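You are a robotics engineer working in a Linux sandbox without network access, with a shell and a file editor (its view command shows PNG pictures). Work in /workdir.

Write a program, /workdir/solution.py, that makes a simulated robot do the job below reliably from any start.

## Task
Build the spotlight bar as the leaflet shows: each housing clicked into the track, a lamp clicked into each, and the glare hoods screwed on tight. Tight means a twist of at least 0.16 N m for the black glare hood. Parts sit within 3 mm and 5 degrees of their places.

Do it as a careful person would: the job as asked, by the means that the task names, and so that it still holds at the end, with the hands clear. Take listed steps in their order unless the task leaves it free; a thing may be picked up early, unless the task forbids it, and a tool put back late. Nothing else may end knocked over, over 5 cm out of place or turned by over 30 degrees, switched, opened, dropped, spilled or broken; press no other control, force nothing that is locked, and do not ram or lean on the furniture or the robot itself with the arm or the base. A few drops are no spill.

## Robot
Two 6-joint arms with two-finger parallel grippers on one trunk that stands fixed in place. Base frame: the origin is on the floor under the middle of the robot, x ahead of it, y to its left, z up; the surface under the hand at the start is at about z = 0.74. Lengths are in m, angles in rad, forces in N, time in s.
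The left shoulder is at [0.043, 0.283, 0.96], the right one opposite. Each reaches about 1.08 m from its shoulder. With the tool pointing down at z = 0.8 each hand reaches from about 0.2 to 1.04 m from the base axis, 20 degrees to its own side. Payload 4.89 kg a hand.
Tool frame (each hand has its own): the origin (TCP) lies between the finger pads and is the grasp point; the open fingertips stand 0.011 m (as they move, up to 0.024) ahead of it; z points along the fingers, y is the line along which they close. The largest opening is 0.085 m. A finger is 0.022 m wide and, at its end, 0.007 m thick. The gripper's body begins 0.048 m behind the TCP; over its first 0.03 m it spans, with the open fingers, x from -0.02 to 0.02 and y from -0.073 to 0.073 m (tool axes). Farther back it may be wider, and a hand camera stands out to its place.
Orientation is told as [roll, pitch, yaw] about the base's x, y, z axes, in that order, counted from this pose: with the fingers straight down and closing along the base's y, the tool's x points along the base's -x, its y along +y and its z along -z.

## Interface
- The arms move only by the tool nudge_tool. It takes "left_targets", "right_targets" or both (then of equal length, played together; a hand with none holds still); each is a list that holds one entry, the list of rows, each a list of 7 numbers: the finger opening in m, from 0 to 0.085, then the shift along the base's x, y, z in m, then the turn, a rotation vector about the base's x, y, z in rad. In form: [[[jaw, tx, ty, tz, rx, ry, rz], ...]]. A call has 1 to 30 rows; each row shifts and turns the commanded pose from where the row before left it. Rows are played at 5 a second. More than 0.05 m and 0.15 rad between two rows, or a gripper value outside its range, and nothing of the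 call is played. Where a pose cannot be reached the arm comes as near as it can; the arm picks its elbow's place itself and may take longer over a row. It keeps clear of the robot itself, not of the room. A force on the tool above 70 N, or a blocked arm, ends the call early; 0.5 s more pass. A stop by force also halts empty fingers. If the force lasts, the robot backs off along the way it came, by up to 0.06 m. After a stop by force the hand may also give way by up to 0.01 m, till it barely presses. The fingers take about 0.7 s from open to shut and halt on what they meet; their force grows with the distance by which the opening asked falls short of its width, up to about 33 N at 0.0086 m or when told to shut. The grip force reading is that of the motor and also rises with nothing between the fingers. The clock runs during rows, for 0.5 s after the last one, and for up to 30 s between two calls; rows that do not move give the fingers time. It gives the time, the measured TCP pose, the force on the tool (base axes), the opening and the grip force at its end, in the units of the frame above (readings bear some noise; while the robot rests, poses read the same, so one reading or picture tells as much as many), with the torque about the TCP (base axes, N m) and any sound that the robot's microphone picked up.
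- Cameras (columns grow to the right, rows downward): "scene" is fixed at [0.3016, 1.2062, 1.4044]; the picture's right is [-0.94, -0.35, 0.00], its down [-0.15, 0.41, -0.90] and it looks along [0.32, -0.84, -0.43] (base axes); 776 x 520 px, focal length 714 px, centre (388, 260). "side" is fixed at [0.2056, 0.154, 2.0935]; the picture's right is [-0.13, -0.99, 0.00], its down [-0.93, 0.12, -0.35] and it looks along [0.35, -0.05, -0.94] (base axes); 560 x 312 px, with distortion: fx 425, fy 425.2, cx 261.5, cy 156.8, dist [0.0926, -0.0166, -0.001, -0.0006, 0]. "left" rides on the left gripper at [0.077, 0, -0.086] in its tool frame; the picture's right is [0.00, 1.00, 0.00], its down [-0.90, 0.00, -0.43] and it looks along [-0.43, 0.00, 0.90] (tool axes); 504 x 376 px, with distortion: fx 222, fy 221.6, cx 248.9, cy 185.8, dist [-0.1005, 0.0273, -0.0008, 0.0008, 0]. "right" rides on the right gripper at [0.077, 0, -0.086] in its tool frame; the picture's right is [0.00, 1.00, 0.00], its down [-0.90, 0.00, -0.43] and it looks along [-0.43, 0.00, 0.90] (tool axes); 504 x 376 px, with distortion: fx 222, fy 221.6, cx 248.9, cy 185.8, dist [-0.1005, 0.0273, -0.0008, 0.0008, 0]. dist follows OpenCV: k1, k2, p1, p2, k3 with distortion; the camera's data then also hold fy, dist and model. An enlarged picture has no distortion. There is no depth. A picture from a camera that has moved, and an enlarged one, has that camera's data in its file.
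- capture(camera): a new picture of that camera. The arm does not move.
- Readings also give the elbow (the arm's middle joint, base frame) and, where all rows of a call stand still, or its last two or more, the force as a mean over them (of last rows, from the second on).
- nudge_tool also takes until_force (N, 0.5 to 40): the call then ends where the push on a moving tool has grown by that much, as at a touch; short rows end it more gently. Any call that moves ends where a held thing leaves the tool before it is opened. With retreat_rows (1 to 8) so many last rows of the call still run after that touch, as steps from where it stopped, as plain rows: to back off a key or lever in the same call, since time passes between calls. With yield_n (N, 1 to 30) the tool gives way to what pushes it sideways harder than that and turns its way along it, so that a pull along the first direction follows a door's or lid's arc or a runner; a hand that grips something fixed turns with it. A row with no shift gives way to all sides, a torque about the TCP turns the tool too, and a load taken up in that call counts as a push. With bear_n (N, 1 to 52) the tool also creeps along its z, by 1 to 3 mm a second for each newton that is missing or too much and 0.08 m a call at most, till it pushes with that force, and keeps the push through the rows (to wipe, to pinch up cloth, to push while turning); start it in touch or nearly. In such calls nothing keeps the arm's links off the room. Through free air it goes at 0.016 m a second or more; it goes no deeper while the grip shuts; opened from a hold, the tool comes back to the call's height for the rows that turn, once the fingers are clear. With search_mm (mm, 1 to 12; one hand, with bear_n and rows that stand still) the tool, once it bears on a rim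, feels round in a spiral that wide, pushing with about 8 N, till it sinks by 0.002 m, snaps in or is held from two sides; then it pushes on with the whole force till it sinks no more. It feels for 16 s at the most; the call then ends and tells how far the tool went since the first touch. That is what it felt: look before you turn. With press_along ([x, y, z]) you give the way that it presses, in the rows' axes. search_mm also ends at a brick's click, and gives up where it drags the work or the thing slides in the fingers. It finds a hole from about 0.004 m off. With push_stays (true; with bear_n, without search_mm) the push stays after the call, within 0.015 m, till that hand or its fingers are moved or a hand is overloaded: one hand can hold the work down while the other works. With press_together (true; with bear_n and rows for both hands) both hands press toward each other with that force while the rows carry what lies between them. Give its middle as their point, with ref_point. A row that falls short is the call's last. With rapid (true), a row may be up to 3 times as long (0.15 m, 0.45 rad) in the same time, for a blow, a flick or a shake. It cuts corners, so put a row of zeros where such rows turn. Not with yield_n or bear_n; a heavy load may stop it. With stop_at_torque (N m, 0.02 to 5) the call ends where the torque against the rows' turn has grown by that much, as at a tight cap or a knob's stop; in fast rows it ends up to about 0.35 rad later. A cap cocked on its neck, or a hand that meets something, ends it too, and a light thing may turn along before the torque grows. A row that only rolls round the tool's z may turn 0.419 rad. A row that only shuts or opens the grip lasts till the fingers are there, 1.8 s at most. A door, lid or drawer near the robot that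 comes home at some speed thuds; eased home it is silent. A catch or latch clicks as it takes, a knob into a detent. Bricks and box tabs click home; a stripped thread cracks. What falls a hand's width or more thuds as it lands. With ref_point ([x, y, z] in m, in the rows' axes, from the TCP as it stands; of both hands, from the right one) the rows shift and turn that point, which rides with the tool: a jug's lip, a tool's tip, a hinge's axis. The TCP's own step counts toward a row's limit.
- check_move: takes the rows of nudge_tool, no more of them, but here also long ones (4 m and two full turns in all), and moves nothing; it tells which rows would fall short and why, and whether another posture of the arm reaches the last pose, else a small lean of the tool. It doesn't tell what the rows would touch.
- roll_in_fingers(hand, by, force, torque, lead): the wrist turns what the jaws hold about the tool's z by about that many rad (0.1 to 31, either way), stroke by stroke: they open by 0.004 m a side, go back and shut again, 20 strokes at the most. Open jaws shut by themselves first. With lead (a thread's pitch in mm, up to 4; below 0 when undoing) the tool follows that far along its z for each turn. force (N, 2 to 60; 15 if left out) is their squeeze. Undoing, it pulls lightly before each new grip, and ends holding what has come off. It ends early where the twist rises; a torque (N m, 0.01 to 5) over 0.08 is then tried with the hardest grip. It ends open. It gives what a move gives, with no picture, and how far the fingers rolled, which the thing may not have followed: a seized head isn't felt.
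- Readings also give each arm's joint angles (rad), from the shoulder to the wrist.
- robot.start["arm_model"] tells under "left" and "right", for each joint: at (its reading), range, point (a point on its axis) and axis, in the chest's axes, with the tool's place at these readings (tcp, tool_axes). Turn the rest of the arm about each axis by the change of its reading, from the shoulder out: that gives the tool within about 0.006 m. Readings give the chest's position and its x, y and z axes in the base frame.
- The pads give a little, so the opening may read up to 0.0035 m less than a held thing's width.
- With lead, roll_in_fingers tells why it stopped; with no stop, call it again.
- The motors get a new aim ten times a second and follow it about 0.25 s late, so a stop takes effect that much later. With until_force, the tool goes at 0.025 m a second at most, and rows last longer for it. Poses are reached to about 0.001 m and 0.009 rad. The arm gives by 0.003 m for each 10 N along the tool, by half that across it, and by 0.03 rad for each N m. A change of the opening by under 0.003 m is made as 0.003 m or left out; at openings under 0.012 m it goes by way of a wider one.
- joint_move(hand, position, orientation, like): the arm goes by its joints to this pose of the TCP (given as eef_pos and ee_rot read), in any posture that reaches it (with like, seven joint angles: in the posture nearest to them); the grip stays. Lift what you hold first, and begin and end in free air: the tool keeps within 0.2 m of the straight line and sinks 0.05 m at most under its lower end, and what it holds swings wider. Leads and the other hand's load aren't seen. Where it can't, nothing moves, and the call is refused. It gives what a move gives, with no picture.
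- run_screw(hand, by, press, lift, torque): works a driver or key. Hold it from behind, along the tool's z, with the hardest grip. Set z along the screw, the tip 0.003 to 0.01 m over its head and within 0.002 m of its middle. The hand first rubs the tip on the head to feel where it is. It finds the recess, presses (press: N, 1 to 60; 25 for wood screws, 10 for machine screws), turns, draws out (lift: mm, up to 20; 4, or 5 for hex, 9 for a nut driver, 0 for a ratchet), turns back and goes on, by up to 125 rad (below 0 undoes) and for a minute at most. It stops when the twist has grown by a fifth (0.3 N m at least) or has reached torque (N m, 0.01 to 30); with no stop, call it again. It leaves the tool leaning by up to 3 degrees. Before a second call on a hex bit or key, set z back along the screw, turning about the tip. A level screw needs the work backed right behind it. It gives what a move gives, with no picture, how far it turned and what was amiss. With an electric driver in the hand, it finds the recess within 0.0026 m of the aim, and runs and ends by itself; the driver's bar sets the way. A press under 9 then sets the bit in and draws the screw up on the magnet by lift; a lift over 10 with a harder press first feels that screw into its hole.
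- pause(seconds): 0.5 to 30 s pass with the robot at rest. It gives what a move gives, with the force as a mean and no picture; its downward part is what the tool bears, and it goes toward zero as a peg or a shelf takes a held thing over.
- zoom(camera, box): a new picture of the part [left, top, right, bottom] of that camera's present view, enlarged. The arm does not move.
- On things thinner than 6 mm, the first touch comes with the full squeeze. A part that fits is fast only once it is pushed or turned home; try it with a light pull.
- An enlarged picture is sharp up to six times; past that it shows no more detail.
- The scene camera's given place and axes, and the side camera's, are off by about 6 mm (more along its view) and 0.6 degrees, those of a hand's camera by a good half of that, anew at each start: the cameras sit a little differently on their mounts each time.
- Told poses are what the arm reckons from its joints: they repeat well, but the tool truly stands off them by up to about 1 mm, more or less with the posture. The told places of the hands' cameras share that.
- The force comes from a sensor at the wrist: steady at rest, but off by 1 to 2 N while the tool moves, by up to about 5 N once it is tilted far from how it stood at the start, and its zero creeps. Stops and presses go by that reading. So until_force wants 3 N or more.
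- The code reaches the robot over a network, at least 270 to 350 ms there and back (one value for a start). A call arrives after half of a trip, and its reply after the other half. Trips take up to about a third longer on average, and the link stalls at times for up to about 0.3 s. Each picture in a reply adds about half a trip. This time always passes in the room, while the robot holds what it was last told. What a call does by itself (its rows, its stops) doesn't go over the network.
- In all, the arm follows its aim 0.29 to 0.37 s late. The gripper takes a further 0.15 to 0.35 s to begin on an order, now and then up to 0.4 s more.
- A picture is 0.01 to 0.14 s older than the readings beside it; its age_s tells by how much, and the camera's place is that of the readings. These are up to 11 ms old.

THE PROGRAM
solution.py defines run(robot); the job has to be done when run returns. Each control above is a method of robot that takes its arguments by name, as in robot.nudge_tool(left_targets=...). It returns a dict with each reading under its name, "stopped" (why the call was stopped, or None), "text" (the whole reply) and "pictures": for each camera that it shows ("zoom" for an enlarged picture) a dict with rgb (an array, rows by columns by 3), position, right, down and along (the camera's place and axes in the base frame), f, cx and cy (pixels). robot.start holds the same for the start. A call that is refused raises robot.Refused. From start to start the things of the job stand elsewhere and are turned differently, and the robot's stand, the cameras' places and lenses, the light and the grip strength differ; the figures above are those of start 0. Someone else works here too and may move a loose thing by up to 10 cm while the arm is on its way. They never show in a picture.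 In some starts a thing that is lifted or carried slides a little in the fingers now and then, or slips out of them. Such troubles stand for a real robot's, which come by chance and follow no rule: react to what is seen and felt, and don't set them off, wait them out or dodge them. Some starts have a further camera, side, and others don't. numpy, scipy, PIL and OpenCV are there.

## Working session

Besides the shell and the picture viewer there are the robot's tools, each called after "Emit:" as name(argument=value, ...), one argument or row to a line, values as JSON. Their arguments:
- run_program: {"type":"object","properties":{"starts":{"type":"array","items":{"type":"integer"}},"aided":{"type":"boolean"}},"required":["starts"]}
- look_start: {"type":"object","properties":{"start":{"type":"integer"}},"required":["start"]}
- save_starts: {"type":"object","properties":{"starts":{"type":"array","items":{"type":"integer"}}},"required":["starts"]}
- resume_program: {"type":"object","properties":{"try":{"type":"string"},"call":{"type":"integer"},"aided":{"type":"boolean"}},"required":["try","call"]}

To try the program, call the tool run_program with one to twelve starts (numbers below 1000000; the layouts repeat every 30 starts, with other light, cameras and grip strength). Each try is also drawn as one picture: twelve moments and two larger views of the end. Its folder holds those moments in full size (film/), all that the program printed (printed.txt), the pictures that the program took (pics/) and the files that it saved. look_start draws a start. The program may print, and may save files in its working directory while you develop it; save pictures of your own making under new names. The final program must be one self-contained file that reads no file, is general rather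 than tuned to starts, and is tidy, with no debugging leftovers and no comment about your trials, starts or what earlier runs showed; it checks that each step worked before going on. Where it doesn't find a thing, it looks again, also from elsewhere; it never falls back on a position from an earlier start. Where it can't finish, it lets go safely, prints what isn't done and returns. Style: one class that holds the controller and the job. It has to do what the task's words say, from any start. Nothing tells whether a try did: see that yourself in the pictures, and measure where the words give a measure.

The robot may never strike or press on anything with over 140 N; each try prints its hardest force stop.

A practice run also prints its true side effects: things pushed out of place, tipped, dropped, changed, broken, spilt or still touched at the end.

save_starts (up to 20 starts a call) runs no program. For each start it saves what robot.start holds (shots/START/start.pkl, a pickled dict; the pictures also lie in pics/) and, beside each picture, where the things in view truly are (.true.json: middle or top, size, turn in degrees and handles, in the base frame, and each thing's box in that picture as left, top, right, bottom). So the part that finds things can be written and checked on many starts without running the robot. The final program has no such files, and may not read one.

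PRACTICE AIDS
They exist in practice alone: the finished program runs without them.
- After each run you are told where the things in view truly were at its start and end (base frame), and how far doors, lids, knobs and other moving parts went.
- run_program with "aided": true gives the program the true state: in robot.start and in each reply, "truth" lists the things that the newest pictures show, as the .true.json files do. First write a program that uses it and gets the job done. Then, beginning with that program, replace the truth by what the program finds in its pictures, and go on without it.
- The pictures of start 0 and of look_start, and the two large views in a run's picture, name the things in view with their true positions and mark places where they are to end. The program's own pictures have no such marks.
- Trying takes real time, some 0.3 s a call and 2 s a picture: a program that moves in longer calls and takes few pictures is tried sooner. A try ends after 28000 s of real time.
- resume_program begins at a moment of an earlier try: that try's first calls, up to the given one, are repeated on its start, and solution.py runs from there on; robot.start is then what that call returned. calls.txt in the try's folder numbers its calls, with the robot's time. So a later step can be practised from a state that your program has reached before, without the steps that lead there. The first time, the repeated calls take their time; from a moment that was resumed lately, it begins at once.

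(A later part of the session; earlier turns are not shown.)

```bash
cd /workdir; cat src/c_motion.py src/d_vision.py
```

```text
TABLE = 0.74
PARKED = {"left": frame((0.40, 0.56, 1.08), DOWN), "right": frame((0.40, -0.56, 1.08), DOWN)}
TURNING = [0, 1, 3, 4, 5, 6]
HOVER = 0.07
HOOD_OPEN = 0.068
SHUT = 0.004
PUSH = 0.06
EASY_REACH = np.array([0.58, 0.0])
PATIENCE = 7

# Costs and leans of the tool against a part's axis: for a part that stands, for one that is to be turned
# upright, and for one that is only to be set down elsewhere.
LEANS = ([(0, 0.0), (2, 0.35), (4, 0.6)], [(0, 0.785), (1, 0.62), (2, 0.95)])
RELAY_LEANS = [(0, np.pi / 2), (0.5, -np.pi / 2), (0.5, 1.15), (1, -2.0), (1, 0.785), (1, -2.36), (1.5, 2.36), (0, 0.0)]


class Trouble(Exception):
    """A step didn't go as planned."""


class SpotlightBar:
    """The controller and the job."""

    def __init__(self, robot):
        self.robot = robot
        self.now = dict(robot.start)
        self.arms = {hand: self.read_arm(robot.start["arm_model"][hand]) for hand in HANDS}
        self.held = dict.fromkeys(HANDS)
        self.jaw = dict.fromkeys(HANDS, WIDE)
        self.lenses = {hand: self.view(hand, robot.start["pictures"][hand]) for hand in HANDS}
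        self.mount = {hand: self.read_mount(hand) for hand in HANDS}
        self.table = TABLE
        self.track = Thing("track", frame())
        self.bar_known = False
        self.things = [self.track]
        self.seats = [[], [], []]
        self.fast = set()
        self.calibrated = set()
        self.last_seen, self.slipped = {}, set()
        self.random = np.random.default_rng(0)
        self.attempt, self.failed = None, []
        self.sounds = ""

    # ------------------------------------------------------------------ the things

    def known(self, kind):
        return [thing for thing in self.things if thing.kind == kind]

    def built(self):
        """The track and what is built into it."""
        return [self.track, *itertools.chain(*self.seats)]

    def loose(self, *kinds):
        return [thing for thing in self.things if thing.kind in kinds and thing not in self.built()]

    def missing(self, kind):
        in_hands = [load for load in self.held.values() if load and load.kind == kind]
        return (3 if kind in STEPS else 1) - len(self.known(kind) + in_hands)

    def others(self, thing):
        return [other for other in self.things if other not in self.group(thing)]

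    def group(self, thing):
        """What moves along with a thing."""
        return self.built() if thing is self.track else [thing]

    def put(self, thing, pose):
        """Notes a thing's new pose."""
        change = pose @ inverse(thing.pose)
        for member in self.group(thing):
            member.pose = straightened(change @ member.pose)

    def forget(self, thing):
        """Strikes a thing off the known ones and notes where to begin looking for it."""
        self.things.remove(thing)
        self.last_seen[thing.kind] = centre(thing)[:2]

    def home(self, kind, seat):
        """The pose that a part is to have in a seat."""
        return self.track.pose @ frame(((seat - 1) * SEAT_PITCH * MM, 0, PARTS[kind].home))

    def on_seat(self, kind, seat):
        """The pose of a part that lies loose in a seat."""
        return shifted(self.home(kind, seat), Z * PARTS[kind].catch)

    def open_seats(self, kind):
        """The seats that are ready for a part of this kind."""
        return [seat for seat, parts in enumerate(self.seats) if len(parts) == STEPS.index(kind) and self.fast.issuperset(parts)]

    # ------------------------------------------------------------------ the arms

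    def read_arm(self, model):
        chest = frame(self.now["chest position"], np.transpose(self.now["chest axes"]))
        at, limits, points, axes = (np.array(model[key])[TURNING] for key in ("at", "range", "point", "axis"))
        tool = frame(model["tcp"], Rotation.from_matrix(np.transpose(model["tool_axes"])).as_matrix())
        return SimpleNamespace(at=at, limits=limits, points=carry(chest, points),
                               axes=unit(axes) @ chest[:3, :3].T, tool=chest @ tool)

    def read_mount(self, hand):
        """The camera's pose in the tool's frame, as told."""
        picture = self.now["pictures"][hand]
        axes = Rotation.from_matrix(np.transpose([picture["right"], picture["down"], picture["along"]]))
        return inverse(self.tool(hand)) @ frame(picture["position"], axes.as_matrix())

    def tool(self, hand):
        rotation = Rotation.from_euler("xyz", self.now[hand + "_ee_rot"]).as_matrix() @ DOWN
        return frame(self.now[hand + "_eef_pos"], rotation)

    def joints(self, hand):
        return np.array(self.now[hand + "_joint angles"])[TURNING]

    def force(self, hand):
        return np.array(self.now[hand + "_contact_force"])

    def width(self, hand):
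        return self.now[hand + "_width"]

    def is_holding(self, hand, thing):
        return abs(self.width(hand) - 2 * thing.shape.radius + 0.001) < 0.003

    def chain(self, hand, joints):
        """The joints' places and axes and the tool's pose at these angles."""
        arm, rotation, shift = self.arms[hand], np.eye(3), np.zeros(3)
        points, axes = np.empty((6, 3)), np.empty((6, 3))
        for i, angle in enumerate(joints - arm.at):
            points[i], axes[i] = rotation @ arm.points[i] + shift, rotation @ arm.axes[i]
            rotation = rotation @ turn(arm.axes[i] * angle)
            shift = points[i] - rotation @ arm.points[i]
        return points, axes, frame(shift, rotation) @ arm.tool

    def solve(self, hand, goal, near=None, spare=0.1):
        """Joint angles for a pose of the tool (going on from `near`), or None if it is out of reach."""
        arm = self.arms[hand]
        joints = np.array(arm.at if near is None else near)
        for _ in range(30):
            points, axes, tool = self.chain(hand, joints)
            lean = np.cross(tool[:3, 2], goal[:3, 2])
            across = turn(lean) @ tool[:3, 0]
            roll = np.arctan2(np.cross(across, goal[:3, 0]) @ goal[:3, 2], across @ goal[:3, 0])
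            error = np.concatenate([goal[:3, 3] - tool[:3, 3], 0.3 * lean])
            if np.abs(error).max() < 3e-4 and abs(roll) < 3e-3:
                break
            jacobian = np.hstack([np.cross(axes, tool[:3, 3] - points), 0.3 * axes]).T
            step = np.linalg.solve(jacobian.T @ jacobian + 2e-4 * np.eye(6), jacobian.T @ error)
            joints += step * min(1, 0.5 / max(np.abs(step).max(), 1e-9))
            joints[5] += roll * np.sign(axes[5] @ tool[:3, 2])
            if joints[2] < 0.05:
                return None
        else:
            return None
        if near is None:
            joints[5] = wrap(joints[5])
        inside = (joints > arm.limits[:, 0] + spare).all() and (joints < arm.limits[:, 1] - spare).all()
        return joints if inside and joints[2] > 3.5 * spare and abs(np.cos(joints[4])) < 0.93 else None

    def arm_balls(self, hand, joints):
        points, axes, tool = self.chain(hand, joints)
        place, ahead = tool[:3, 3], tool[:3, 2]
        wrist = place - 0.242 * ahead
        links = ((points[2], points[3], 6, 0.05), (points[3], points[4], 3, 0.055),
                 (points[4] + 0.2 * (points[4] - wrist), wrist, 3, 0.055),
                 (wrist - 0.02 * ahead, place - 0.15 * ahead, 4, 0.047))
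        return np.vstack([np.c_[np.linspace(a, b, count), np.full(count, radius)] for a, b, count, radius in links])

    def balls(self, hand, pose, joints, opening):
        gripper = gripper_balls(opening)
        return np.vstack([np.c_[carry(pose, gripper[:, :3]), gripper[:, 3]], self.arm_balls(hand, joints)])

    def gap(self, balls, ignore=()):
        """The least distance from these balls to the things on the table."""
        least = 0.1
        for thing in self.things:
            near = balls[np.linalg.norm(balls[:, :3] - centre(thing), axis=1) < balls[:, 3] + thing.shape.span + least]
            if len(near) and thing not in ignore:
                least = min(least, (distance(thing, near[:, :3]) - near[:, 3]).min())
        return least

    def clearance(self, hand, pose, joints, opening, ignore=()):
        """How far the arm keeps from the things; the fingers alone may come close to the table."""
        balls = self.balls(hand, pose, joints, opening)
        above = balls[:, 2] - balls[:, 3] - self.table
        return min(self.gap(balls, ignore), (above + np.where(balls[:, 3] < 0.008, 0.02, -0.005)).min())

    def gap_between_arms(self, hand, pose, joints):
        other = self.other(hand)
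        mine = self.balls(hand, pose, joints, WIDE)
        its = self.balls(other, self.tool(other), self.joints(other), WIDE)
        return (np.linalg.norm(mine[:, None, :3] - its[:, :3], axis=2) - mine[:, 3:] - its[:, 3]).min()

    @staticmethod
    def other(hand):
        return HANDS[1 - HANDS.index(hand)]

    # ------------------------------------------------------------------ moving

    def note(self, reply):
        self.now.update({key: value for key, value in reply.items() if key != "pictures"})
        self.sounds += "".join(line for line in reply["text"].splitlines() if line.startswith("heard"))
        return reply

    def has_clicked(self):
        return "snap" in self.sounds or "click" in self.sounds

    def play(self, hand, steps, **options):
        """Plays steps (shift and turn vector) in one call; tells whether it ran without a stop."""
        rows = [[float(self.jaw[hand]), *map(float, step)] for step in steps]
        reply = self.note(self.robot.nudge_tool(**{hand + "_targets": [rows]}, **options))
        if (load := self.held[hand]) and not self.is_holding(hand, load):
            self.held[hand], self.last_seen[load.kind] = None, self.tool(hand)[:2, 3]
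            self.slipped.add(load.kind)
            raise Trouble(f"the {load.kind} has slipped out of the fingers")
        return not reply["stopped"]

    def rest(self, hand, rows=3, **options):
        return self.play(hand, np.zeros((rows, 6)), **options)

    def set_jaw(self, hand, opening):
        self.jaw[hand] = opening
        self.rest(hand, 1)

    def is_at(self, hand, goal, within=0.005):
        off = inverse(goal) @ self.tool(hand)
        return np.linalg.norm(off[:3, 3]) < within and np.linalg.norm(turn_vector(off[:3, :3])) < 8 * within

    @staticmethod
    def steps(poses):
        return [[*(b[:3, 3] - a[:3, 3]), *turn_vector(b[:3, :3] @ a[:3, :3].T)] for a, b in zip(poses, poses[1:])]

    def follow(self, hand, poses, **options):
        """Moves the tool through poses a row apart; tells whether it got to the last one."""
        poses = list(poses) + [poses[-1]] * 2
        for first in range(0, len(poses), 30):
            stretch = [self.tool(hand)] + poses[first:first + 30]
            if not self.play(hand, self.steps(stretch), **options) or not self.is_at(hand, stretch[-1], 0.008):
                return False
        return True

    @staticmethod
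    def line(start, goal, stride=0.035, roll=0.0):
        """Poses from start to goal; the roll about the tool's z is the one nearest to `roll`."""
        lean = np.cross(start[:3, 2], goal[:3, 2])
        lean = unit(lean) * np.arctan2(np.linalg.norm(lean), start[:3, 2] @ goal[:3, 2])
        rest = (turn(lean) @ start[:3, :3]).T @ goal[:3, :3]
        roll += wrap(np.arctan2(rest[1, 0], rest[0, 0]) - roll)
        way = goal[:3, 3] - start[:3, 3]
        count = int(max(np.linalg.norm(way) / stride, np.hypot(np.linalg.norm(lean), roll) / 0.125)) + 1
        return [frame(start[:3, 3] + way * t, turn(lean * t) @ start[:3, :3] @ turn(Z * roll * t))
                for t in np.arange(1, count + 1) / count]

    def slide(self, hand, goal, stride=0.02, **options):
        return self.follow(hand, self.line(self.tool(hand), goal, stride), **options)

    def rise(self, hand, by, stride=0.02):
        return self.slide(hand, shifted(self.tool(hand), Z * by), stride)

    def load_balls(self, hand, pose):
        """Balls that cover what the hand holds."""
        load = self.held[hand]
        shape = load.shape
        radius = 0.038 if load.kind == "housing" else shape.radius + 0.004
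        places = carry(pose @ load.in_hand, np.outer([0.2, 0.5, 0.8], Z * shape.length))
        return np.c_[places, np.full(3, radius)]

    def room(self, hand, pose, joints):
        """How much room the arm and its load have at a pose on their way."""
        room = min(self.clearance(hand, pose, joints, self.width(hand)), self.gap_between_arms(hand, pose, joints) - 0.03)
        if self.held[hand]:
            balls = self.load_balls(hand, pose)
            room = min(room, self.gap(balls), (balls[:, 2] - balls[:, 3]).min() - self.table - 0.015)
        return room

    def route(self, hand, stops, margin):
        """The poses of a way through these stops if it is clear by this margin and within reach, else None."""
        pose, joints, poses = self.tool(hand), self.joints(hand), []
        ends = [self.solve(hand, stop, spare=0.04) for stop in stops]
        if any(end is None for end in ends):
            return None
        needed = min(margin, self.room(hand, pose, joints), self.room(hand, stops[-1], ends[-1])) - 0.002
        for stop, end in zip(stops, ends):
            points, axes, tool = self.chain(hand, joints)
            roll = (end[5] - joints[5]) * axes[5] @ tool[:3, 2] - (end[0] - joints[0]) * axes[0, 2]
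            for pose in self.line(pose, stop, roll=roll):
                joints = self.solve(hand, pose, joints, spare=0.02)
                if joints is None or self.room(hand, pose, joints) < needed:
                    return None
                poses.append(pose)
        return poses

    def lifted(self, hand, pose, height):
        """A pose at this height over the given one, drawn in as far as the arm's reach asks; or None."""
        inward = unit((self.arms[hand].points[0] - pose[:3, 3]) * [1, 1, 0])
        poses = (shifted(pose, Z * (height - pose[2, 3]) + inward * back) for back in (0, 0.03, 0.06, 0.1, 0.15))
        if pose[2, 3] < height - 0.01:
            return next((pose for pose in poses if self.solve(hand, pose, spare=0.09) is not None), None)
        return None

    def travel(self, hand, goal):
        """Goes to a pose by a way that keeps clear of everything known, and low if the hand carries a part.
        Tells whether it got there."""
        if self.is_at(hand, goal, 0.002):
            return True
        start = self.tool(hand)
        ways = [[]] if np.linalg.norm(goal[:3, 3] - start[:3, 3]) < 0.05 else []
        heights = self.table + np.array([0.12, 0.16, 0.22, 0.3] if self.held[hand] else [0.22, 0.16, 0.3])
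        for detour, height in itertools.product(((), (0,), (1,), (0, 1), (2,)), heights):
            up = [self.lifted(hand, pose, height) for pose in (start, goal)]
            inward = [frame((0.55, 0.7 * pose[1, 3] + 0.3 * PARKED[hand][1, 3], height + 0.03), rotation)
                      for pose, rotation in ((start, start[:3, :3]), (goal, goal[:3, :3]), (start, DOWN))]
            ways.append([stop for stop in (up[0], *(inward[i] for i in detour), up[1]) if stop is not None])
        for margin, way in itertools.product((0.025, 0.007), ways):
            if poses := self.route(hand, way + [goal], margin):
                return self.follow(hand, poses)
        return False

    def make_way(self, hand):
        """Takes the other hand out of this one's way."""
        other = self.other(hand)
        return self.travel(other, PARKED[other])

    # ------------------------------------------------------------------ pictures

    def view(self, hand, picture):
        return SimpleNamespace(
            hand=hand, image=picture["rgb"], focal=np.array([picture["f"], picture.get("fy", picture["f"])]),
            centre=np.array([picture["cx"], picture["cy"]]) - 0.5, lens=picture.get("dist"),
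            tool=self.tool(hand), opening=self.width(hand),
            load=[Thing(load.kind, self.tool(hand) @ load.in_hand) for load in [self.held[hand]] if load])

    def camera(self, view):
        return view.tool @ self.mount[view.hand]

    @staticmethod
    def pixels(view, points):
        """Where points given in the camera's frame show in its picture."""
        flat = points[..., :2] / np.maximum(points[..., 2:], 1e-3)
        if view.lens is not None:
            k1, k2, p1, p2, k3 = view.lens
            x, y = np.moveaxis(np.clip(flat, -3, 3), -1, 0)
            r = x * x + y * y
            gain = 1 + r * (k1 + r * (k2 + r * k3))
            flat = np.stack([x * gain + 2 * p1 * x * y + p2 * (r + 2 * x * x),
                             y * gain + p1 * (r + 2 * y * y) + 2 * p2 * x * y], -1)
        return flat * view.focal + view.centre

    def in_picture(self, view, points, border=4):
        shown = self.pixels(view, points)
        inside = (shown > border).all(-1) & (shown < np.array(view.image.shape[1::-1]) - 1 - border).all(-1)
        return inside & (np.linalg.norm(points[..., :2], axis=-1) < 1.7 * points[..., 2])

    def look(self, hand, places=None, margin=0.03):
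        """A picture from the hand's camera: the whole view, or the part round these places enlarged."""
        if places is None:
            return self.view(hand, self.note(self.robot.capture(camera=hand))["pictures"][hand])
        whole = self.lenses[hand]
        size = np.array(whole.image.shape[1::-1], float)
        seen = carry(inverse(self.tool(hand) @ self.mount[hand]), np.reshape(places, (-1, 3)))
        shown, spare = self.pixels(whole, seen), margin * whole.focal / np.maximum(seen[:, 2:], 0.05)
        low, high = (shown - spare).min(0), (shown + spare).max(0)
        half = size / 2 * np.clip(((high - low) / size).max(), 1 / 6, 0.85)
        middle = np.clip((low + high) / 2, half, size - half)
        box = [int(round(v)) for v in (*(middle - half), *(middle + half))]
        return self.view(hand, self.note(self.robot.zoom(camera=hand, box=box))["pictures"]["zoom"])

    # ------------------------------------------------------------------ fitting a part's edges to pictures

    @staticmethod
    def outline(edges, eye):
        """Where a part's edges lie as seen from `eye`, the way out across them, and which of them show."""
        points, tangents, first, second = (edges[:, i:i + 3] for i in (0, 3, 6, 9))
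        radius, mode = edges[:, 12:13], edges[:, 13]
        sight = eye - points
        facing = [(normal * unit(sight)).sum(1) for normal in (first, second)]
        sight = sight - tangents * (sight * tangents).sum(1, keepdims=True)
        out = np.cross(tangents, unit(sight))
        out *= np.sign((out * (second + first * (mode == OUTLINE)[:, None])).sum(1, keepdims=True))
        shows = np.where(mode == OUTLINE, facing[0] * facing[1] < 0, facing[0] > mode)
        near = np.minimum(radius / np.maximum(np.linalg.norm(sight, axis=1, keepdims=True), 1e-6), 1)
        return points + radius * (out * np.sqrt(1 - near ** 2) + unit(sight) * near), out, shows

    def unhidden(self, view, points, things, own=None):
        """Which of these points, lying on the thing `own`, neither the gripper nor the things hide."""
        eye = self.camera(view)[:3, 3]
        sight, depths = unit(eye - points), np.arange(0.05, 0.15, 0.004)
        in_gripper = gripper_distance(carry(inverse(view.tool), eye - sight[:, None] * depths[:, None]), view.opening)
        free = ~((in_gripper < 0) & (depths < np.linalg.norm(eye - points, axis=1, keepdims=True))).any(1)
        steps = np.concatenate([np.geomspace(0.002, 0.02, 9), np.arange(0.026, 0.22, 0.007)])
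        for thing in set(things):
            near = free & (np.linalg.norm(np.cross(centre(thing) - points, sight), axis=1) < thing.shape.span)
            ray = points[near, None] + sight[near, None] * steps[:, None]
            free[near] = distance(thing, ray).min(1, initial=1) > (-0.0005 if thing is own else 0.001)
        return free

    @staticmethod
    def find_edges(view, places, normals, tones, colours, reach):
        """The offsets along the normals to the likeliest edges of the right tone, and their steepness."""
        offsets = np.arange(-np.ceil(reach) - 2, np.ceil(reach) + 2.1, 0.5)
        rows, image, profile = np.arange(len(places)), view.image @ CHANNELS, 0
        for along in (-1.2, 0, 1.2):
            start = places + along * normals[:, ::-1] * [1, -1]
            grid = (start[:, None] + offsets[:, None] * normals[:, None]).astype(np.float32)
            strip = cv2.remap(image, grid[..., 0], grid[..., 1], cv2.INTER_CUBIC, borderMode=cv2.BORDER_REPLICATE)
            profile = profile + strip[rows, :, colours.astype(int)] / 3
        slope = 2 * ndimage.gaussian_filter1d(profile, 1.6, order=1, axis=1)
        slope = np.where(tones[:, None] == 0, np.abs(slope), -tones[:, None] * slope)
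        inner = slope[:, 1:-1]
        peaks = np.where((inner >= slope[:, :-2]) & (inner > slope[:, 2:]), np.maximum(inner, 0), 0)
        best = (np.sqrt(peaks) * np.exp(-0.85 * (offsets[1:-1] / reach) ** 2)).argmax(1)
        a, b, c = (slope[rows, best + k] for k in range(3))
        return offsets[best + 1] + np.clip(0.25 * (a - c) / np.minimum(a - 2 * b + c, -1e-6), -0.5, 0.5), peaks[rows, best]

    def match(self, thing, view, reach, hiding):
        """Measures, for each edge sample that shows, how far the picture's edge lies from the model's."""
        edges, camera = thing.shape.edges, self.camera(view)
        points, out, shows = self.outline(edges, carry(inverse(thing.pose), camera[:3, 3]))
        points, to_camera = carry(thing.pose, points), inverse(camera)
        shows &= self.in_picture(view, carry(to_camera, points))
        shows[shows] = self.unhidden(view, points[shows], [*hiding, *view.load * (thing.in_hand is None)], thing)
        if shows.sum() < 6:
            return None
        points, edges, out = points[shows], edges[shows], out[shows]
        places = self.pixels(view, carry(to_camera, points))
        flow = np.stack([self.pixels(view, carry(to_camera, points + 1e-5 * axis)) - places for axis in np.eye(3)], 2) / 1e-5
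        tangents, outward = (np.einsum("nij,nj->ni", flow, v @ thing.pose[:3, :3].T) for v in (edges[:, 3:6], out))
        normals = unit(tangents[:, ::-1] * [1, -1])
        normals *= np.sign((normals * outward).sum(1, keepdims=True))
        gradient = np.einsum("ni,nij->nj", normals, flow)
        scale = np.median(np.linalg.norm(gradient, axis=1))
        reach = max(2.0, reach * scale)
        offsets, steepness = self.find_edges(view, places, normals, edges[:, 14], edges[:, 15], reach)
        return SimpleNamespace(points=points, places=places, gradient=gradient, offsets=offsets,
                               steepness=steepness, noise=max(np.hypot(0.3, 0.00012 * scale), reach / 6),
                               good=(steepness > 2.5) & (np.abs(offsets) < np.hypot(0.8, 0.0004 * scale)))

    def fit(self, group, views, slack, reaches=(6, 4, 2.5, 1.5, 1, 0.7), hiding=(), calibrate=False):
        """Moves things as one so that their edges meet those in the views; returns the share that do.

        `slack` is how far they may be off sideways and in height (m), in tilt and in yaw (rad), or else a
        6 x 6 matrix whose columns are their likely shifts and turns. `reaches` (mm) are the distances over
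        which edges are sought, round by round. With `calibrate` the camera's mount is fitted too."""
        if np.ndim(slack) == 1:
            slack = np.diag(np.array(slack)[[0, 0, 1, 2, 2, 3]])
        hand, starts = views[0].hand, [thing.pose for thing in group]
        mount, middle = self.mount[hand], centre(group[0])
        mount_slack = np.repeat([0.003, 0.005], 3) * calibrate
        view_slack = np.repeat([0.0003, 0.001], 3) * (len(views) > 1)
        total = np.zeros(12 + 6 * len(views))
        for reach in (*reaches, None):
            seen = [(i, match) for i, view in enumerate(views) for thing in group
                    if (match := self.match(thing, view, (reach or reaches[-1]) * MM, [*group, *hiding]))]
            if not seen:
                return 0.0
            if reach is None:
                good = np.concatenate([match.good for _, match in seen])
                return good.sum() / max(len(good), 30)
            blocks = []
            for i, match in seen:
                camera = self.camera(views[i])
                gradient, local = match.gradient @ camera[:3, :3], carry(inverse(camera), match.points)
                by_camera = -np.hstack([gradient, np.cross(local, gradient)])
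                block = np.zeros((len(local), len(total)))
                block[:, :6] = np.hstack([match.gradient, np.cross(match.points - middle, match.gradient)]) @ slack
                block[:, 6:12], block[:, 12 + 6 * i:18 + 6 * i] = by_camera * mount_slack, by_camera * view_slack
                blocks.append(np.c_[block / match.noise, match.offsets / match.noise,
                                    np.clip((match.steepness - 1.5) / 6, 0, 1)])
            table = np.vstack(blocks)
            jacobian, offsets, trust = table[:, :-2], table[:, -2], table[:, -1]
            total[12:] = 0
            step = np.zeros_like(total)
            for bound in (4, 3, 2, 1.5, 1.5, 1.5):
                weighted = jacobian.T * (0.3 * trust / (1 + ((offsets - jacobian @ step) / bound) ** 2))
                step = np.linalg.solve(weighted @ jacobian + np.eye(len(total)), weighted @ offsets - total)
            total += step
            shift, spin = np.split(slack @ total[:6], 2)
            for thing, start in zip(group, starts):
                thing.pose = frame(middle + shift - turn(spin) @ middle, turn(spin)) @ start
            if calibrate:
                shift, spin = np.split(mount_slack * total[6:12], 2)
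                self.mount[hand] = mount @ frame(shift, turn(spin))
```

```bash
cd /workdir; cat src/e_find.py src/f_plan.py
```

```text
    # ------------------------------------------------------------------ finding things on the table

    def tones_seen(self, view, height):
        """The table's map at this height as a view shows it (+1 white, -1 black), and how well it does."""
        points, camera = np.dstack([MAP, np.full(MAP.shape[:2], self.table + height)]), self.camera(view)
        seen = carry(inverse(camera), points)
        grid = self.pixels(view, seen).astype(np.float32)
        colour = cv2.remap(view.image.astype(np.float32), grid[..., 0], grid[..., 1], cv2.INTER_LINEAR)
        free = np.zeros(points[::3, ::3].shape[:2], np.float32)
        inside = self.in_picture(view, seen)
        free[inside[::3, ::3]] = self.unhidden(view, points[::3, ::3][inside[::3, ::3]], view.load)
        free = inside & (cv2.resize(cv2.erode(free, np.ones((3, 3))), inside.shape[::-1]) > 0.99)
        steep = free * unit(camera[:3, 3] - points)[..., 2] ** 6
        warmth = colour[..., RED] / (colour[..., BLUE] + 1)
        wood = np.median(colour[(steep > 0.3) & (warmth >= np.median(warmth[steep > 0.3]))], axis=0)
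        red, _, blue = np.moveaxis(colour / wood, -1, 0)
        white = np.clip((blue - 1.15 * np.clip(red, 0.7, 1)) / 0.33, 0, 1)
        return white - (1 - white) * np.clip((0.9 - red) / 0.55, 0, 1), steep

    def tone_map(self, views, height):
        tones, weights = np.stack([self.tones_seen(view, height) for view in views], 1)
        return ((tones * weights).sum(0) / (weights.sum(0) + 1e-6)).astype(np.float32)

    @staticmethod
    def footprint(shape, rest):
        """The tones of a thing that rests so, seen from above, and the cells that it and a margin cover."""
        span = np.arange(-(count := shape.span // CELL + 4), count + 1) * CELL
        x, y, z = np.meshgrid(span, span, np.arange(0.109, 0, -0.003), indexing="ij")
        points = carry(inverse(rest), np.stack([x, y, z], -1))
        inside = shape.distance(points) < 0.0008
        top = np.take_along_axis(points, inside.argmax(2)[..., None, None], 2)[:, :, 0]
        solid = ndimage.binary_fill_holes(inside.any(2))
        tone = shape.tone(top) * solid
        return np.nan_to_num(tone), ndimage.binary_dilation(solid, iterations=4) & np.isfinite(tone)

    def proposals(self, tones, kind, rest):
        """The poses at which a thing that rests so matches the map, the best first."""
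        shape = PARTS[kind]
        pattern, cover = (a.astype(np.float32) for a in self.footprint(shape, rest))
        middle = ((len(pattern) - 1) / 2,) * 2
        yaws = np.arange(-np.pi, np.pi, 0.012 / shape.span)
        if kind in ("lamp", "hood") and abs(rest[2, 2]) > 0.99:
            yaws = yaws[:1]
        elif rest[2, 2] > 0.99:
            yaws = yaws[np.abs(yaws) < (0.6 if kind == "leaflet" else 1.6)]
        scores = []
        for yaw in yaws:
            spin = cv2.getRotationMatrix2D(middle, np.degrees(yaw), 1)
            turned, covered = (cv2.warpAffine(a, spin, a.shape) for a in (pattern, cover))
            turned -= covered * turned.sum() / covered.sum()
            spread = cv2.filter2D(tones ** 2, -1, covered) - cv2.filter2D(tones, -1, covered) ** 2 / covered.sum()
            scores.append(cv2.filter2D(tones, -1, turned) / np.sqrt((turned ** 2).sum() * (spread + 0.02 * covered.sum())))
        best, which = np.max(scores, 0), np.argmax(scores, 0)
        cells = map(tuple, np.argwhere((best == ndimage.maximum_filter(best, 11)) & (best > 0.3)))
        return [frame((*MAP[cell], self.table), turn(Z * yaws[which[cell]])) @ rest
                for cell in sorted(cells, key=lambda cell: -best[cell])]

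    def best_views(self, thing, views, count=3):
        """The views that show a thing from nearest by, with nothing in the way."""
        middle, top = centre(thing), centre(thing)[None] + Z * 0.06
        showing = [view for view in views if self.in_picture(view, carry(inverse(self.camera(view)), middle), 25)
                   and self.unhidden(view, top, self.others(thing))[0]]
        return sorted(showing, key=lambda view: np.linalg.norm(self.camera(view)[:3, 3] - middle))[:count]

    @staticmethod
    def resting_slack(thing, sideways):
        """The likely shifts and turns of a thing that rests on the table."""
        axis = thing.pose[:3, 2]
        slack = np.diag([sideways, sideways, 0.0002, 0.002, 0.002, min(sideways / thing.shape.span, 0.15)])
        if abs(axis[2]) < 0.9:
            slack[3:, 3:5] = np.transpose([0.12 * axis, 0.02 * np.cross(axis, Z)])
        return slack

    def confirm(self, thing, views):
        """Fits a thing that is roughly known to the views that show it best; returns the share of its edges found."""
        shares, poses, start = [], [], thing.pose
        reaches = (30, 20, 12, 8, 5, 3, 2) if thing.kind == "leaflet" else (12, 8, 5, 3, 2, 1)
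        for view in self.best_views(thing, views):
            self.put(thing, start)
            shares.append(self.fit(self.group(thing), [view], self.resting_slack(thing, 0.01), reaches, self.things))
            poses.append(thing.pose)
        if not shares:
            return 0.0
        share = np.mean(sorted(shares)[-2:])
        self.put(thing, poses[np.argmax(shares - 0.1 * np.arange(len(shares)))] if share > LIKELY else start)
        return share

    def sight(self, thing, view):
        """Fits a loose part to a close view, if need be in height and tilt too; returns the share of its edges found."""
        share, probe = self.confirm(thing, [view]), Thing(thing.kind, thing.pose)
        if share < 0.8:
            free = self.fit([probe], [view], (0.004, 0.003, 0.1, 0.1), (8, 5, 3, 2, 1.5, 1), self.others(thing))
            if free > max(share + 0.1, FOUND) and not self.is_sunk(probe, thing):
                thing.pose, share = probe.pose, free
        return share

    def agreement(self, thing, views):
        """The share of a part's edges that are found where they are due, in the two views that show most of them."""
        slack = (0.001, 0.001, 0.01, 0.005)
        shares = [self.fit([Thing(thing.kind, thing.pose)], [view], slack, (3, 2, 1.5, 1), self.others(thing))
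                  for view in self.best_views(thing, views, 4)]
        return np.mean(sorted([0, 0] + shares)[-2:])

    def is_taken(self, thing):
        """Tells whether a thing would be where another one is known to be."""
        middle = centre(thing)[None]
        return self.is_sunk(thing) or any(
            distance(other, middle)[0] < 0.008 or np.linalg.norm(centre(other) - middle) < 0.028
            for other in self.things if other.kind != "block")

    def is_sunk(self, thing, ignore=None):
        """Tells whether a part would reach into the table, the track or a loose thing."""
        points, others = surface(thing), [other for other in self.loose("leaflet", *STEPS) if other is not ignore]
        return thing.kind in STEPS and (
            points[:, 2].min() < self.table - 0.007 or distance(self.track, points).min() < -0.003
            or any((distance(other, points) < -0.004).mean() > 0.12 for other in others))

    def is_borne(self, thing):
        """Tells whether a part would rest on something."""
        points = surface(thing)
        return min(points[:, 2].min() - self.table, self.gap(np.pad(points, ((0, 0), (0, 1))))) < 0.006

    def seek_resting(self, views, maps, kind, rest, height):
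        """Things of a kind that may rest so, anywhere on the table, each with the share of its edges found."""
        found = (Thing(kind, pose) for pose in self.proposals(maps(height), kind, rest))
        found = itertools.islice(itertools.filterfalse(self.is_taken, found), 60 if kind == "lamp" else 20)
        shares = {thing: self.confirm(thing, views) for thing in found}
        return {thing: self.agreement(thing, views) if self.calibrated and kind in STEPS else share
                for thing, share in shares.items() if share > LIKELY and not self.is_taken(thing)}

    def surprise(self, view):
        """For each line of sight to the table's map: the height at which it meets what is known,
        the tone seen along it, and by how much that differs from the tone that is due."""
        (tones, weights), eye = self.tones_seen(view, 0), self.camera(view)[:3, 3]
        ends = np.dstack([MAP, np.full(MAP.shape[:2], self.table)])
        rays, levels = (eye - ends) / (eye[2] - self.table), np.arange(0.15, 0, -0.003)
        heights, due = np.where(weights > 0.01, 0.0, 1.0), np.zeros_like(tones)
        for thing in self.things:
            near = np.linalg.norm(np.cross(centre(thing) - ends, unit(rays)), axis=2) < thing.shape.span
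            near &= heights < 1
            points = carry(inverse(thing.pose), ends[near, None] + rays[near, None] * levels[:, None])
            inside = thing.shape.distance(points) < 0.0008
            first = inside.argmax(1)
            top, tone = levels[first] * inside.any(1), thing.shape.tone(points[np.arange(len(first)), first])
            due[near], heights[near] = np.where(top > heights[near], (tone, top), (due[near], heights[near]))
        return eye, np.where(np.isnan(due), 1.0, heights), tones, np.nan_to_num(tones - due) ** 2

    def gains(self, kind, places, rotations, surprises, caution):
        """How much better the views are explained with a part at each of these poses."""
        *vectors, due = skin(kind)
        points, normals = (np.float32(v) @ np.float32(rotations).transpose(0, 2, 1) for v in vectors)
        points += places[:, None] - Z * self.table
        total = -3 * (points[..., 2] < -0.003).mean(1)
        for eye, heights, tones, errors in surprises:
            sight = np.float32(eye - Z * self.table) - points
            cells = (points[..., :2] - sight[..., :2] * points[..., 2:] / sight[..., 2:] - MAP[0, 0]) / CELL + 0.5
            cells = np.ravel_multi_index(np.moveaxis(cells.astype(int), 2, 0), MAP.shape[:2], mode="clip")
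            facing = np.maximum((normals * unit(sight[:, :1])).sum(2), 0) * (points[..., 2] > heights.take(cells))
            total += 4 * (facing * (errors.take(cells) - caution * (tones.take(cells) - due) ** 2)).mean(1) / len(surprises)
        return total

    def guesses(self, kind, spot, surprises):
        """Poses of any kind near a spot at which a part explains the views, the best first."""
        shape, random, climbers = PARTS[kind], self.random, np.arange(20)
        places = (*spot, self.table) + random.uniform((-0.055, -0.055, 0.01), (0.055, 0.055, 0.14), (4000, 3))
        rotations = Rotation.from_quat(random.normal(size=(4000, 4))).as_matrix()
        best = np.argsort(-self.gains(kind, places, rotations, surprises, 0.4))[climbers]
        for spread in np.geomspace(1, 0.1, 14):
            steps = random.normal(size=(len(climbers), 30, 6)) * spread
            steps[:, 0] = 0
            shifts, turns = np.split(steps.reshape(-1, 6), 2, axis=1)
            places = np.repeat(places[best], 30, axis=0) + 0.2 * shape.span * shifts
            rotations = Rotation.from_rotvec(0.5 * turns).as_matrix() @ np.repeat(rotations[best], 30, axis=0)
            gains = self.gains(kind, places, rotations, surprises, 1 - 0.5 * spread)
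            best = gains.reshape(-1, 30).argmax(1) + 30 * climbers
        return [frame(places[i], rotations[i]) @ frame(-shape.middle)
                for i in best[np.argsort(-gains[best])] if gains[i] > 0.05]

    def seek_fallen(self, views, kind, spots):
        """Parts of a kind that may lie in any pose at these spots, each with the share of its edges found."""
        surprises, found = {id(view): self.surprise(view) for view in views}, []
        for spot in spots:
            near = self.best_views(Thing(kind, frame((*spot, self.table))), views, 5)
            for pose in self.guesses(kind, spot, [surprises[id(view)] for view in near])[:8] if near[1:] else ():
                thing = Thing(kind, pose)
                showing, slack = self.best_views(thing, views, 4), (0.004, 0.005, 0.15, 0.15)
                if showing[1:] and self.fit([thing], showing, slack, (8, 5, 3, 2, 1.5, 1), self.things) > 0.45:
                    found.append(thing)
        return {thing: self.agreement(thing, views) for thing in found if self.is_borne(thing)}

    def searches(self, views, maps, kind, thorough):
        """The finds of one search after the other: in the seats, on the table, and round where a part was lost."""
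        lost = kind in STEPS and kind in self.last_seen and self.calibrated
        if lost:
            seated = [Thing(kind, self.on_seat(kind, seat)) for seat in self.open_seats(kind)]
            yield {thing: self.agreement(thing, views) for thing in seated}
        for rest, height in PARTS[kind].rests:
            yield self.seek_resting(views, maps, kind, rest, height)
        for spots in (SPOTS[:9], SPOTS[9:])[:1 + thorough] if lost else ():
            yield self.seek_fallen(views, kind, self.last_seen[kind] + spots)

    def seek(self, views, maps, kind, thorough):
        """Seeks the missing things of a kind. Doubtful finds count only when all searches have failed."""
        shares, searches = {}, self.searches(views, maps, kind, thorough)
        while self.missing(kind) and (found := next(searches, None)) is not None:
            shares.update(found)
            self.accept(shares, SURE if self.calibrated else FOUND)
        if thorough:
            self.accept(shares, LIKELY)

    def accept(self, shares, needed):
        """Notes the best of these finds, as far as such things are missing."""
        for thing in sorted(shares, key=shares.get, reverse=True):
            if (self.missing(thing.kind) and shares[thing] > needed and not self.is_sunk(thing)
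                    and all(np.linalg.norm(centre(other) - centre(thing)) > 0.022 for other in self.known(thing.kind))):
                self.add(thing)

    def add(self, thing):
        """Notes a thing that is found; a part that has dropped straight into a seat is left there."""
        if thing.kind == "hood" and thing.pose[2, 2] < 0:
            thing.pose = tipped(thing, X * np.pi)
        self.things.append(thing)
        for seat in self.open_seats(thing.kind) if thing.kind in STEPS else ():
            seated = self.on_seat(thing.kind, seat)
            if thing.pose[2, 2] > 0.997 and np.linalg.norm(thing.pose[:3, 3] - seated[:3, 3]) < 0.0035:
                thing.pose = seated
                self.seats[seat].append(thing)
                if thing.kind != "hood" and self.has_clicked():
                    self.note_fast(seat)

    def seek_bar(self, views, maps):
        """Finds the track, with whatever is built into it; tells whether it did."""
        (rest, height), along, found = self.track.shape.rests[0], self.track.pose[:3, 0], [(0.0, self.track.pose)]
        for pose in self.proposals(maps(height), "track", rest)[:5]:
            self.put(self.track, spun(pose, np.pi * (pose[:3, 0] @ along < 0)))
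            found.append((self.confirm(self.track, views), self.track.pose))
        share, pose = max(found, key=lambda entry: entry[0])
        self.put(self.track, pose)
        return share > FOUND

    def seek_block(self, views):
        """Finds the lamps' block by the lamps that stand in it."""
        lamps = np.array([thing.pose[:3, 3] for thing in self.known("lamp")
                          if thing.pose[2, 2] > 0.9 and 0.015 < thing.pose[2, 3] - self.table < 0.023]).reshape(-1, 3)
        holes = np.outer([-1, 0, 1], X * HOLE_PITCH * MM)

        def holds_them(block):
            apart = carry(block.pose, holes)[:, None, :2] - lamps[:, :2]
            return (np.linalg.norm(apart, axis=2).min(0) < 0.012).all()

        if len(lamps) and not any(map(holds_them, self.known("block"))):
            blocks = [Thing("block", frame((*lamps[0, :2], self.table), turn(Z * yaw)) @ frame(hole))
                      for yaw in np.arange(0, np.pi, 0.1) for hole in holes]
            blocks = sorted(filter(holds_them, blocks), key=lambda block: self.confirm(block, views))
            self.things = [thing for thing in self.things if thing.kind != "block"] + (blocks[-1:] or self.known("block"))

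    def survey(self, again=False):
        """Pictures of the whole table from above; when taken `again`, from other places."""
        views = []
        for hand, side in zip(HANDS, (1, -1)):
            self.make_way(hand)
            for x, y in SURVEY[again]:
                if self.travel(hand, frame((x, side * y, self.table + 0.34 - 0.04 * again), DOWN)):
                    views.append(self.look(hand))
        return views

    def take_stock(self, views, thorough=False):
        """Checks the known things in these views and seeks the others; tells whether all are known then."""
        maps = functools.cache(lambda height: self.tone_map(views, height))
        for thing in self.loose("leaflet", *STEPS):
            if self.confirm(thing, views) < LIKELY:
                self.forget(thing)
        self.bar_known = self.confirm(self.track, views) > 0.82 or self.seek_bar(views, maps)
        for parts in self.seats:
            if self.bar_known and parts and parts[-1] not in self.fast and self.agreement(parts[-1], views) < LIKELY:
                self.forget(parts.pop())
        for kind in ("leaflet", "housing", "hood", "lamp"):
            self.seek(views, maps, kind, thorough)
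        self.seek_block(views)
        return self.bar_known and not any(self.missing(kind) for kind in ("leaflet", *STEPS))

    def look_round(self):
        views = self.survey()
        if not self.take_stock(views):
            views += self.survey(again=True)
            self.take_stock(views, thorough=True)
        return views

    def calibrate(self, hand):
        """Learns how the hand's camera sits on it, and the table's height, from views all round the track."""
        self.make_way(hand)
        middle, views = centre(self.track), []
        for yaw, tilts in ((0, (0.44, -0.2)), (1.5, (0.3, -0.2)), (-1.5, (-0.2, 0.3))):
            for tilt in tilts[:5 - len(views)]:
                rotation = turn(Z * yaw) @ turn(-Y * tilt) @ DOWN
                poses = (frame(middle - X * back - rotation @ carry(self.mount[hand], Z * 0.27), rotation)
                         for back in (0, 0.06, 0.12))
                if any(self.stance(hand, pose, WIDE, hover=0) is not None and self.travel(hand, pose) for pose in poses):
                    views.append(self.look(hand))
        mount, pose = self.mount[hand], self.track.pose
        if len(views) > 2 and self.fit(self.built(), views, (0.01, 0.001, 0.002, 0.03), (10, 6, 4, 2.5, 1.5, 1, 0.7),
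                                       self.things, calibrate=True) > FOUND:
            self.table = self.track.pose[2, 3]
            return True
        self.mount[hand] = mount
        self.put(self.track, pose)
        return False

    # ------------------------------------------------------------------ planning

    @staticmethod
    def grip(shape, lean):
        """The tool's pose on a part, in the part's frame, when it leans so far toward its camera's side."""
        rotation = turn(Y * lean) @ turn(Z * np.pi) @ DOWN
        height = max(shape.grip, shape.floor + (shape.bite * np.cos(lean) + 0.011 * abs(np.sin(lean))) * (abs(lean) < 1.2))
        return frame(Z * min(height, shape.length + 0.002) - rotation[:, 2] * (fingertip(2 * shape.radius) - shape.bite),
                     rotation)

    def grips(self, thing, lean):
        """The tool's poses that take a thing as it rests with that lean and with the fingers level."""
        up = thing.pose[2, :3]
        if abs(up[2]) > 0.95:
            spins = np.arange(0, 12, 3 if thing.kind == "housing" else 1) * np.pi / 6
        else:
            spins = np.arctan2(up[1], up[0]) + np.array([0, np.pi])
        poses = [spun(thing.pose, spin) @ self.grip(thing.shape, lean) for spin in spins]
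        tips = [(x, 0, fingertip(2 * thing.shape.radius)) for x in (-0.011, 0.011)]
        return [shifted(pose, Z * max(0, self.table + 0.0035 - carry(pose, tips)[:, 2].min()))
                for pose in poses if pose[2, 2] < -0.55]

    def placings(self, thing, in_hand, seat):
        """The tool's poses that hold a part in a seat; none while something else lies in it."""
        home, shape = self.home(thing.kind, seat), thing.shape
        balls = np.c_[carry(home, np.outer([0.15, 0.5, 0.85], Z * shape.length)), np.full(3, shape.radius)]
        if self.gap(balls, [thing, *self.built()]) < 0.004:
            return []
        spins = (0, np.pi) if thing.kind == "housing" else np.arange(12) * np.pi / 6
        return [spun(home, spin) @ inverse(in_hand) for spin in spins]

    def stance(self, hand, pose, opening, ignore=(), hover=HOVER):
        """What it costs to come straight down to a pose, or None if the arm can't or there is no room."""
        joints = self.solve(hand, pose)
        above = joints if joints is None else self.solve(hand, shifted(pose, Z * hover), joints)
        if above is None:
            return None
        room = min(self.clearance(hand, shifted(pose, Z * hover * share), joints + share * (above - joints), opening, ignore)
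                   for share in (0, 0.15, 0.5, 1))
        if room < 0.002:
            return None
        failures = sum(hand == other and np.linalg.norm(pose[:3, 3] - tried[:3, 3]) < 0.015 and angle_between(pose, tried) < 0.1
                       for other, tried in self.failed)
        return (2 * failures + max(0, 0.012 - room) * 300 + max(0, 0.7 - min(joints[2], above[2])) * 3
                + 0.1 * abs(joints[5]) + max(0, abs(joints[5]) - 2.6) * 3 + max(0, abs(np.cos(joints[4])) - 0.75) * 5)

    def has_room(self, hand, pose, ignore):
        """A last check, less strict than the planning, of a pose that lies just below the hand."""
        joints, opening = self.solve(hand, pose, self.joints(hand), spare=0.04), max(self.jaw[hand], self.width(hand))
        return joints is not None and self.clearance(hand, pose, joints, opening, ignore) > -0.0005

    @staticmethod
    def cheapest(options):
        """The option (cost first) that costs least, or None."""
        return min((option for option in options if option[0] is not None), key=lambda option: option[0], default=None)

    def best_grip(self, hand, thing, poses):
        """The cost, the tool's pose and the opening of the best of these grips."""
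        widths = 2 * thing.shape.radius + np.array([0.018, 0.009])
        return self.cheapest((cost + extra, pose, opening) for pose in poses for opening, extra in zip(widths, (0, 1))
                             if (cost := self.stance(hand, pose, opening, [thing])) is not None)

    def best_placing(self, hand, thing, in_hand, seats):
        """The cost, the tool's pose and the seat of the best way to build in a part that is held so."""
        opening = 2 * thing.shape.radius + 0.014
        return self.cheapest((self.stance(hand, pose, opening, [thing, *self.seats[seat]], thing.shape.entry + HOVER), pose, seat)
                             for seat in seats for pose in self.placings(thing, in_hand, seat) if pose[2, 2] < -0.4)

    def direct(self, thing, seats):
        """The cost, hand, lean, tool's pose and opening of the best grip by which a part can be built in at once."""
        options = []
        for extra, lean in LEANS[bool(thing.kind == "housing" or thing.pose[2, 2] < 0.9)]:
            if options and self.cheapest(options)[0] < extra + 1:
                break
            for hand in HANDS:
                poses = self.grips(thing, lean)
                for poses in [[pose] for pose in poses] if thing.kind == "housing" else [poses]:
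                    grip = self.best_grip(hand, thing, poses)
                    placing = grip and self.best_placing(hand, thing, inverse(grip[1]) @ thing.pose, seats)
                    if placing:
                        options.append((extra + grip[0] + placing[0], hand, lean, *grip[1:]))
        return self.cheapest(options)

    def free_spots(self, thing):
        """Places on the table with room round them, those near the thing and in easy reach first."""
        spots = MAP[40:190:14, 60:360:14].reshape(-1, 2)
        points = np.c_[spots, np.full(len(spots), self.table + 0.02)]
        room = np.min([distance(other, points) for other in self.others(thing)], 0)
        cost = (np.linalg.norm(spots - centre(thing)[:2], axis=1) + np.linalg.norm(spots - EASY_REACH, axis=1)
                + 10 * np.maximum(0, 0.11 - room))
        return [spots[i] for i in np.argsort(cost) if room[i] > thing.shape.span + 0.012][:12]

    def rested(self, shape, pose):
        """The pose in which a part comes to rest once it is let go on the table."""
        axis, middle = pose[:3, 2], carry(pose, shape.middle) - Z * self.table
        rest = min((rest for rest, _ in shape.rests),
                   key=lambda rest: abs(rest[2, 2] - axis[2]) + abs(carry(rest, shape.middle)[2] - middle[2]))
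        return frame((*middle[:2], self.table), turn(Z * np.arctan2(axis[0], -axis[1]))) @ rest

    def set_downs(self, hand, thing, in_hand, spot):
        """The costs and tool's poses of the ways to set a thing that is held so down at a spot."""
        options, shape, across = [], thing.shape, inverse(in_hand)[:3, 1]
        lying = frame(Z * shape.radius, turn(X * np.pi / 2)) @ frame(-shape.middle)
        rests = [lying, spun(lying, np.pi)] + [frame()] * (thing.kind != "housing")
        for rest, yaw in itertools.product(rests, np.arange(8) * np.pi / 4):
            pose = spun(frame((*spot, self.table), turn(Z * yaw)) @ rest, -np.arctan2(across[1], across[0]))
            tool = pose @ inverse(in_hand)
            if tool[2, 2] < -0.55:
                tool[2, 3] += max(0, self.table - carry(pose, shape.edges[:, :3])[:, 2].min())
                options.append((self.stance(hand, tool, 2 * shape.radius + 0.014, [thing]), tool))
        return sorted((option for option in options if option[0] is not None), key=lambda option: option[0])

    def best_set_down(self, hand, thing, in_hand, seats):
        """A pose of the tool that sets a part down so that it can be built in from there."""
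        start, found = thing.pose, None
        for spot in self.free_spots(thing):
            options = []
            for cost, tool in self.set_downs(hand, thing, in_hand, spot):
                thing.pose = self.rested(thing.shape, tool @ in_hand)
                if onward := self.direct(thing, seats) if seats else (0,):
                    options.append((cost + onward[0], tool))
            thing.pose = start
            found = self.cheapest(options + [found] * bool(found))
            if found and found[0] < 3:
                break
        return found

    def relay(self, thing, seats):
        """The cost, hand, lean, tool's pose and opening of a grip by which a part can be set down better."""
        options = [(grip[0] + extra, hand, lean, *grip[1:]) for hand in HANDS for extra, lean in RELAY_LEANS
                   for pose in self.grips(thing, lean) if (grip := self.best_grip(hand, thing, [pose]))]
        return next((option for option in sorted(options, key=lambda option: option[0])[:6]
                     if self.best_set_down(option[1], thing, inverse(option[3]) @ thing.pose, seats)), None)

    def room_round(self, thing, shift=0.0):
        """How far a thing keeps from the others once it is shifted so."""
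        return self.gap(np.pad(surface(thing) + shift, ((0, 0), (0, 1))), [thing])

    def pushes(self, thing, yaw):
        """The costs, hands and first poses of the ways to push a thing in this direction with shut fingers."""
        heading, fingers = frame(centre(thing), turn(Z * yaw)), gripper_balls(SHUT)
        leans = 0.5 * np.array([0 * X, X, -X, Y, -Y])
        for height, lean, spin in itertools.product((-0.005, 0.003, 0.011), leans, np.arange(4) * np.pi / 2):
            rotation = turn(lean) @ turn(Z * spin) @ DOWN
            for back in np.arange(0.02, 0.09, 0.004):
                pose = heading @ frame((-back, 0, height), rotation) @ frame(-Z * fingertip(SHUT))
                if (distance(thing, carry(pose, fingers[:, :3])) - fingers[:, 3]).min() > 0.004:
                    break
            for hand in HANDS:
                costs = (self.stance(hand, shifted(pose, heading[:3, 0] * PUSH * share), SHUT, [thing] * (share > 0))
                         for share in (0, 0.3, 0.6, 1))
                costs = list(itertools.takewhile(lambda cost: cost is not None, costs))
                if len(costs) == 4:
                    yield costs[0] + 100 * height + np.linalg.norm(lean), hand, pose

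    def best_push(self, thing):
        """The hand, the first pose and the way of the push that gets a thing most room; or None."""
        options, now = [], self.room_round(thing)
        for yaw in np.arange(16) * np.pi / 8:
            way = turn(Z * yaw) @ X * PUSH
            rooms = [self.room_round(thing, way * share) for share in (0.15, 0.35, 0.6, 0.95)]
            if now > -0.008 and min(rooms) > min(now, 0) - 0.001:
                options.append((0.2 * np.linalg.norm((centre(thing) + way)[:2] - EASY_REACH) - rooms[-1], yaw, way))
        return next(((*push[1:], way) for _, yaw, way in sorted(options, key=lambda option: option[0])
                     if (push := self.cheapest(self.pushes(thing, yaw)))), None)
```

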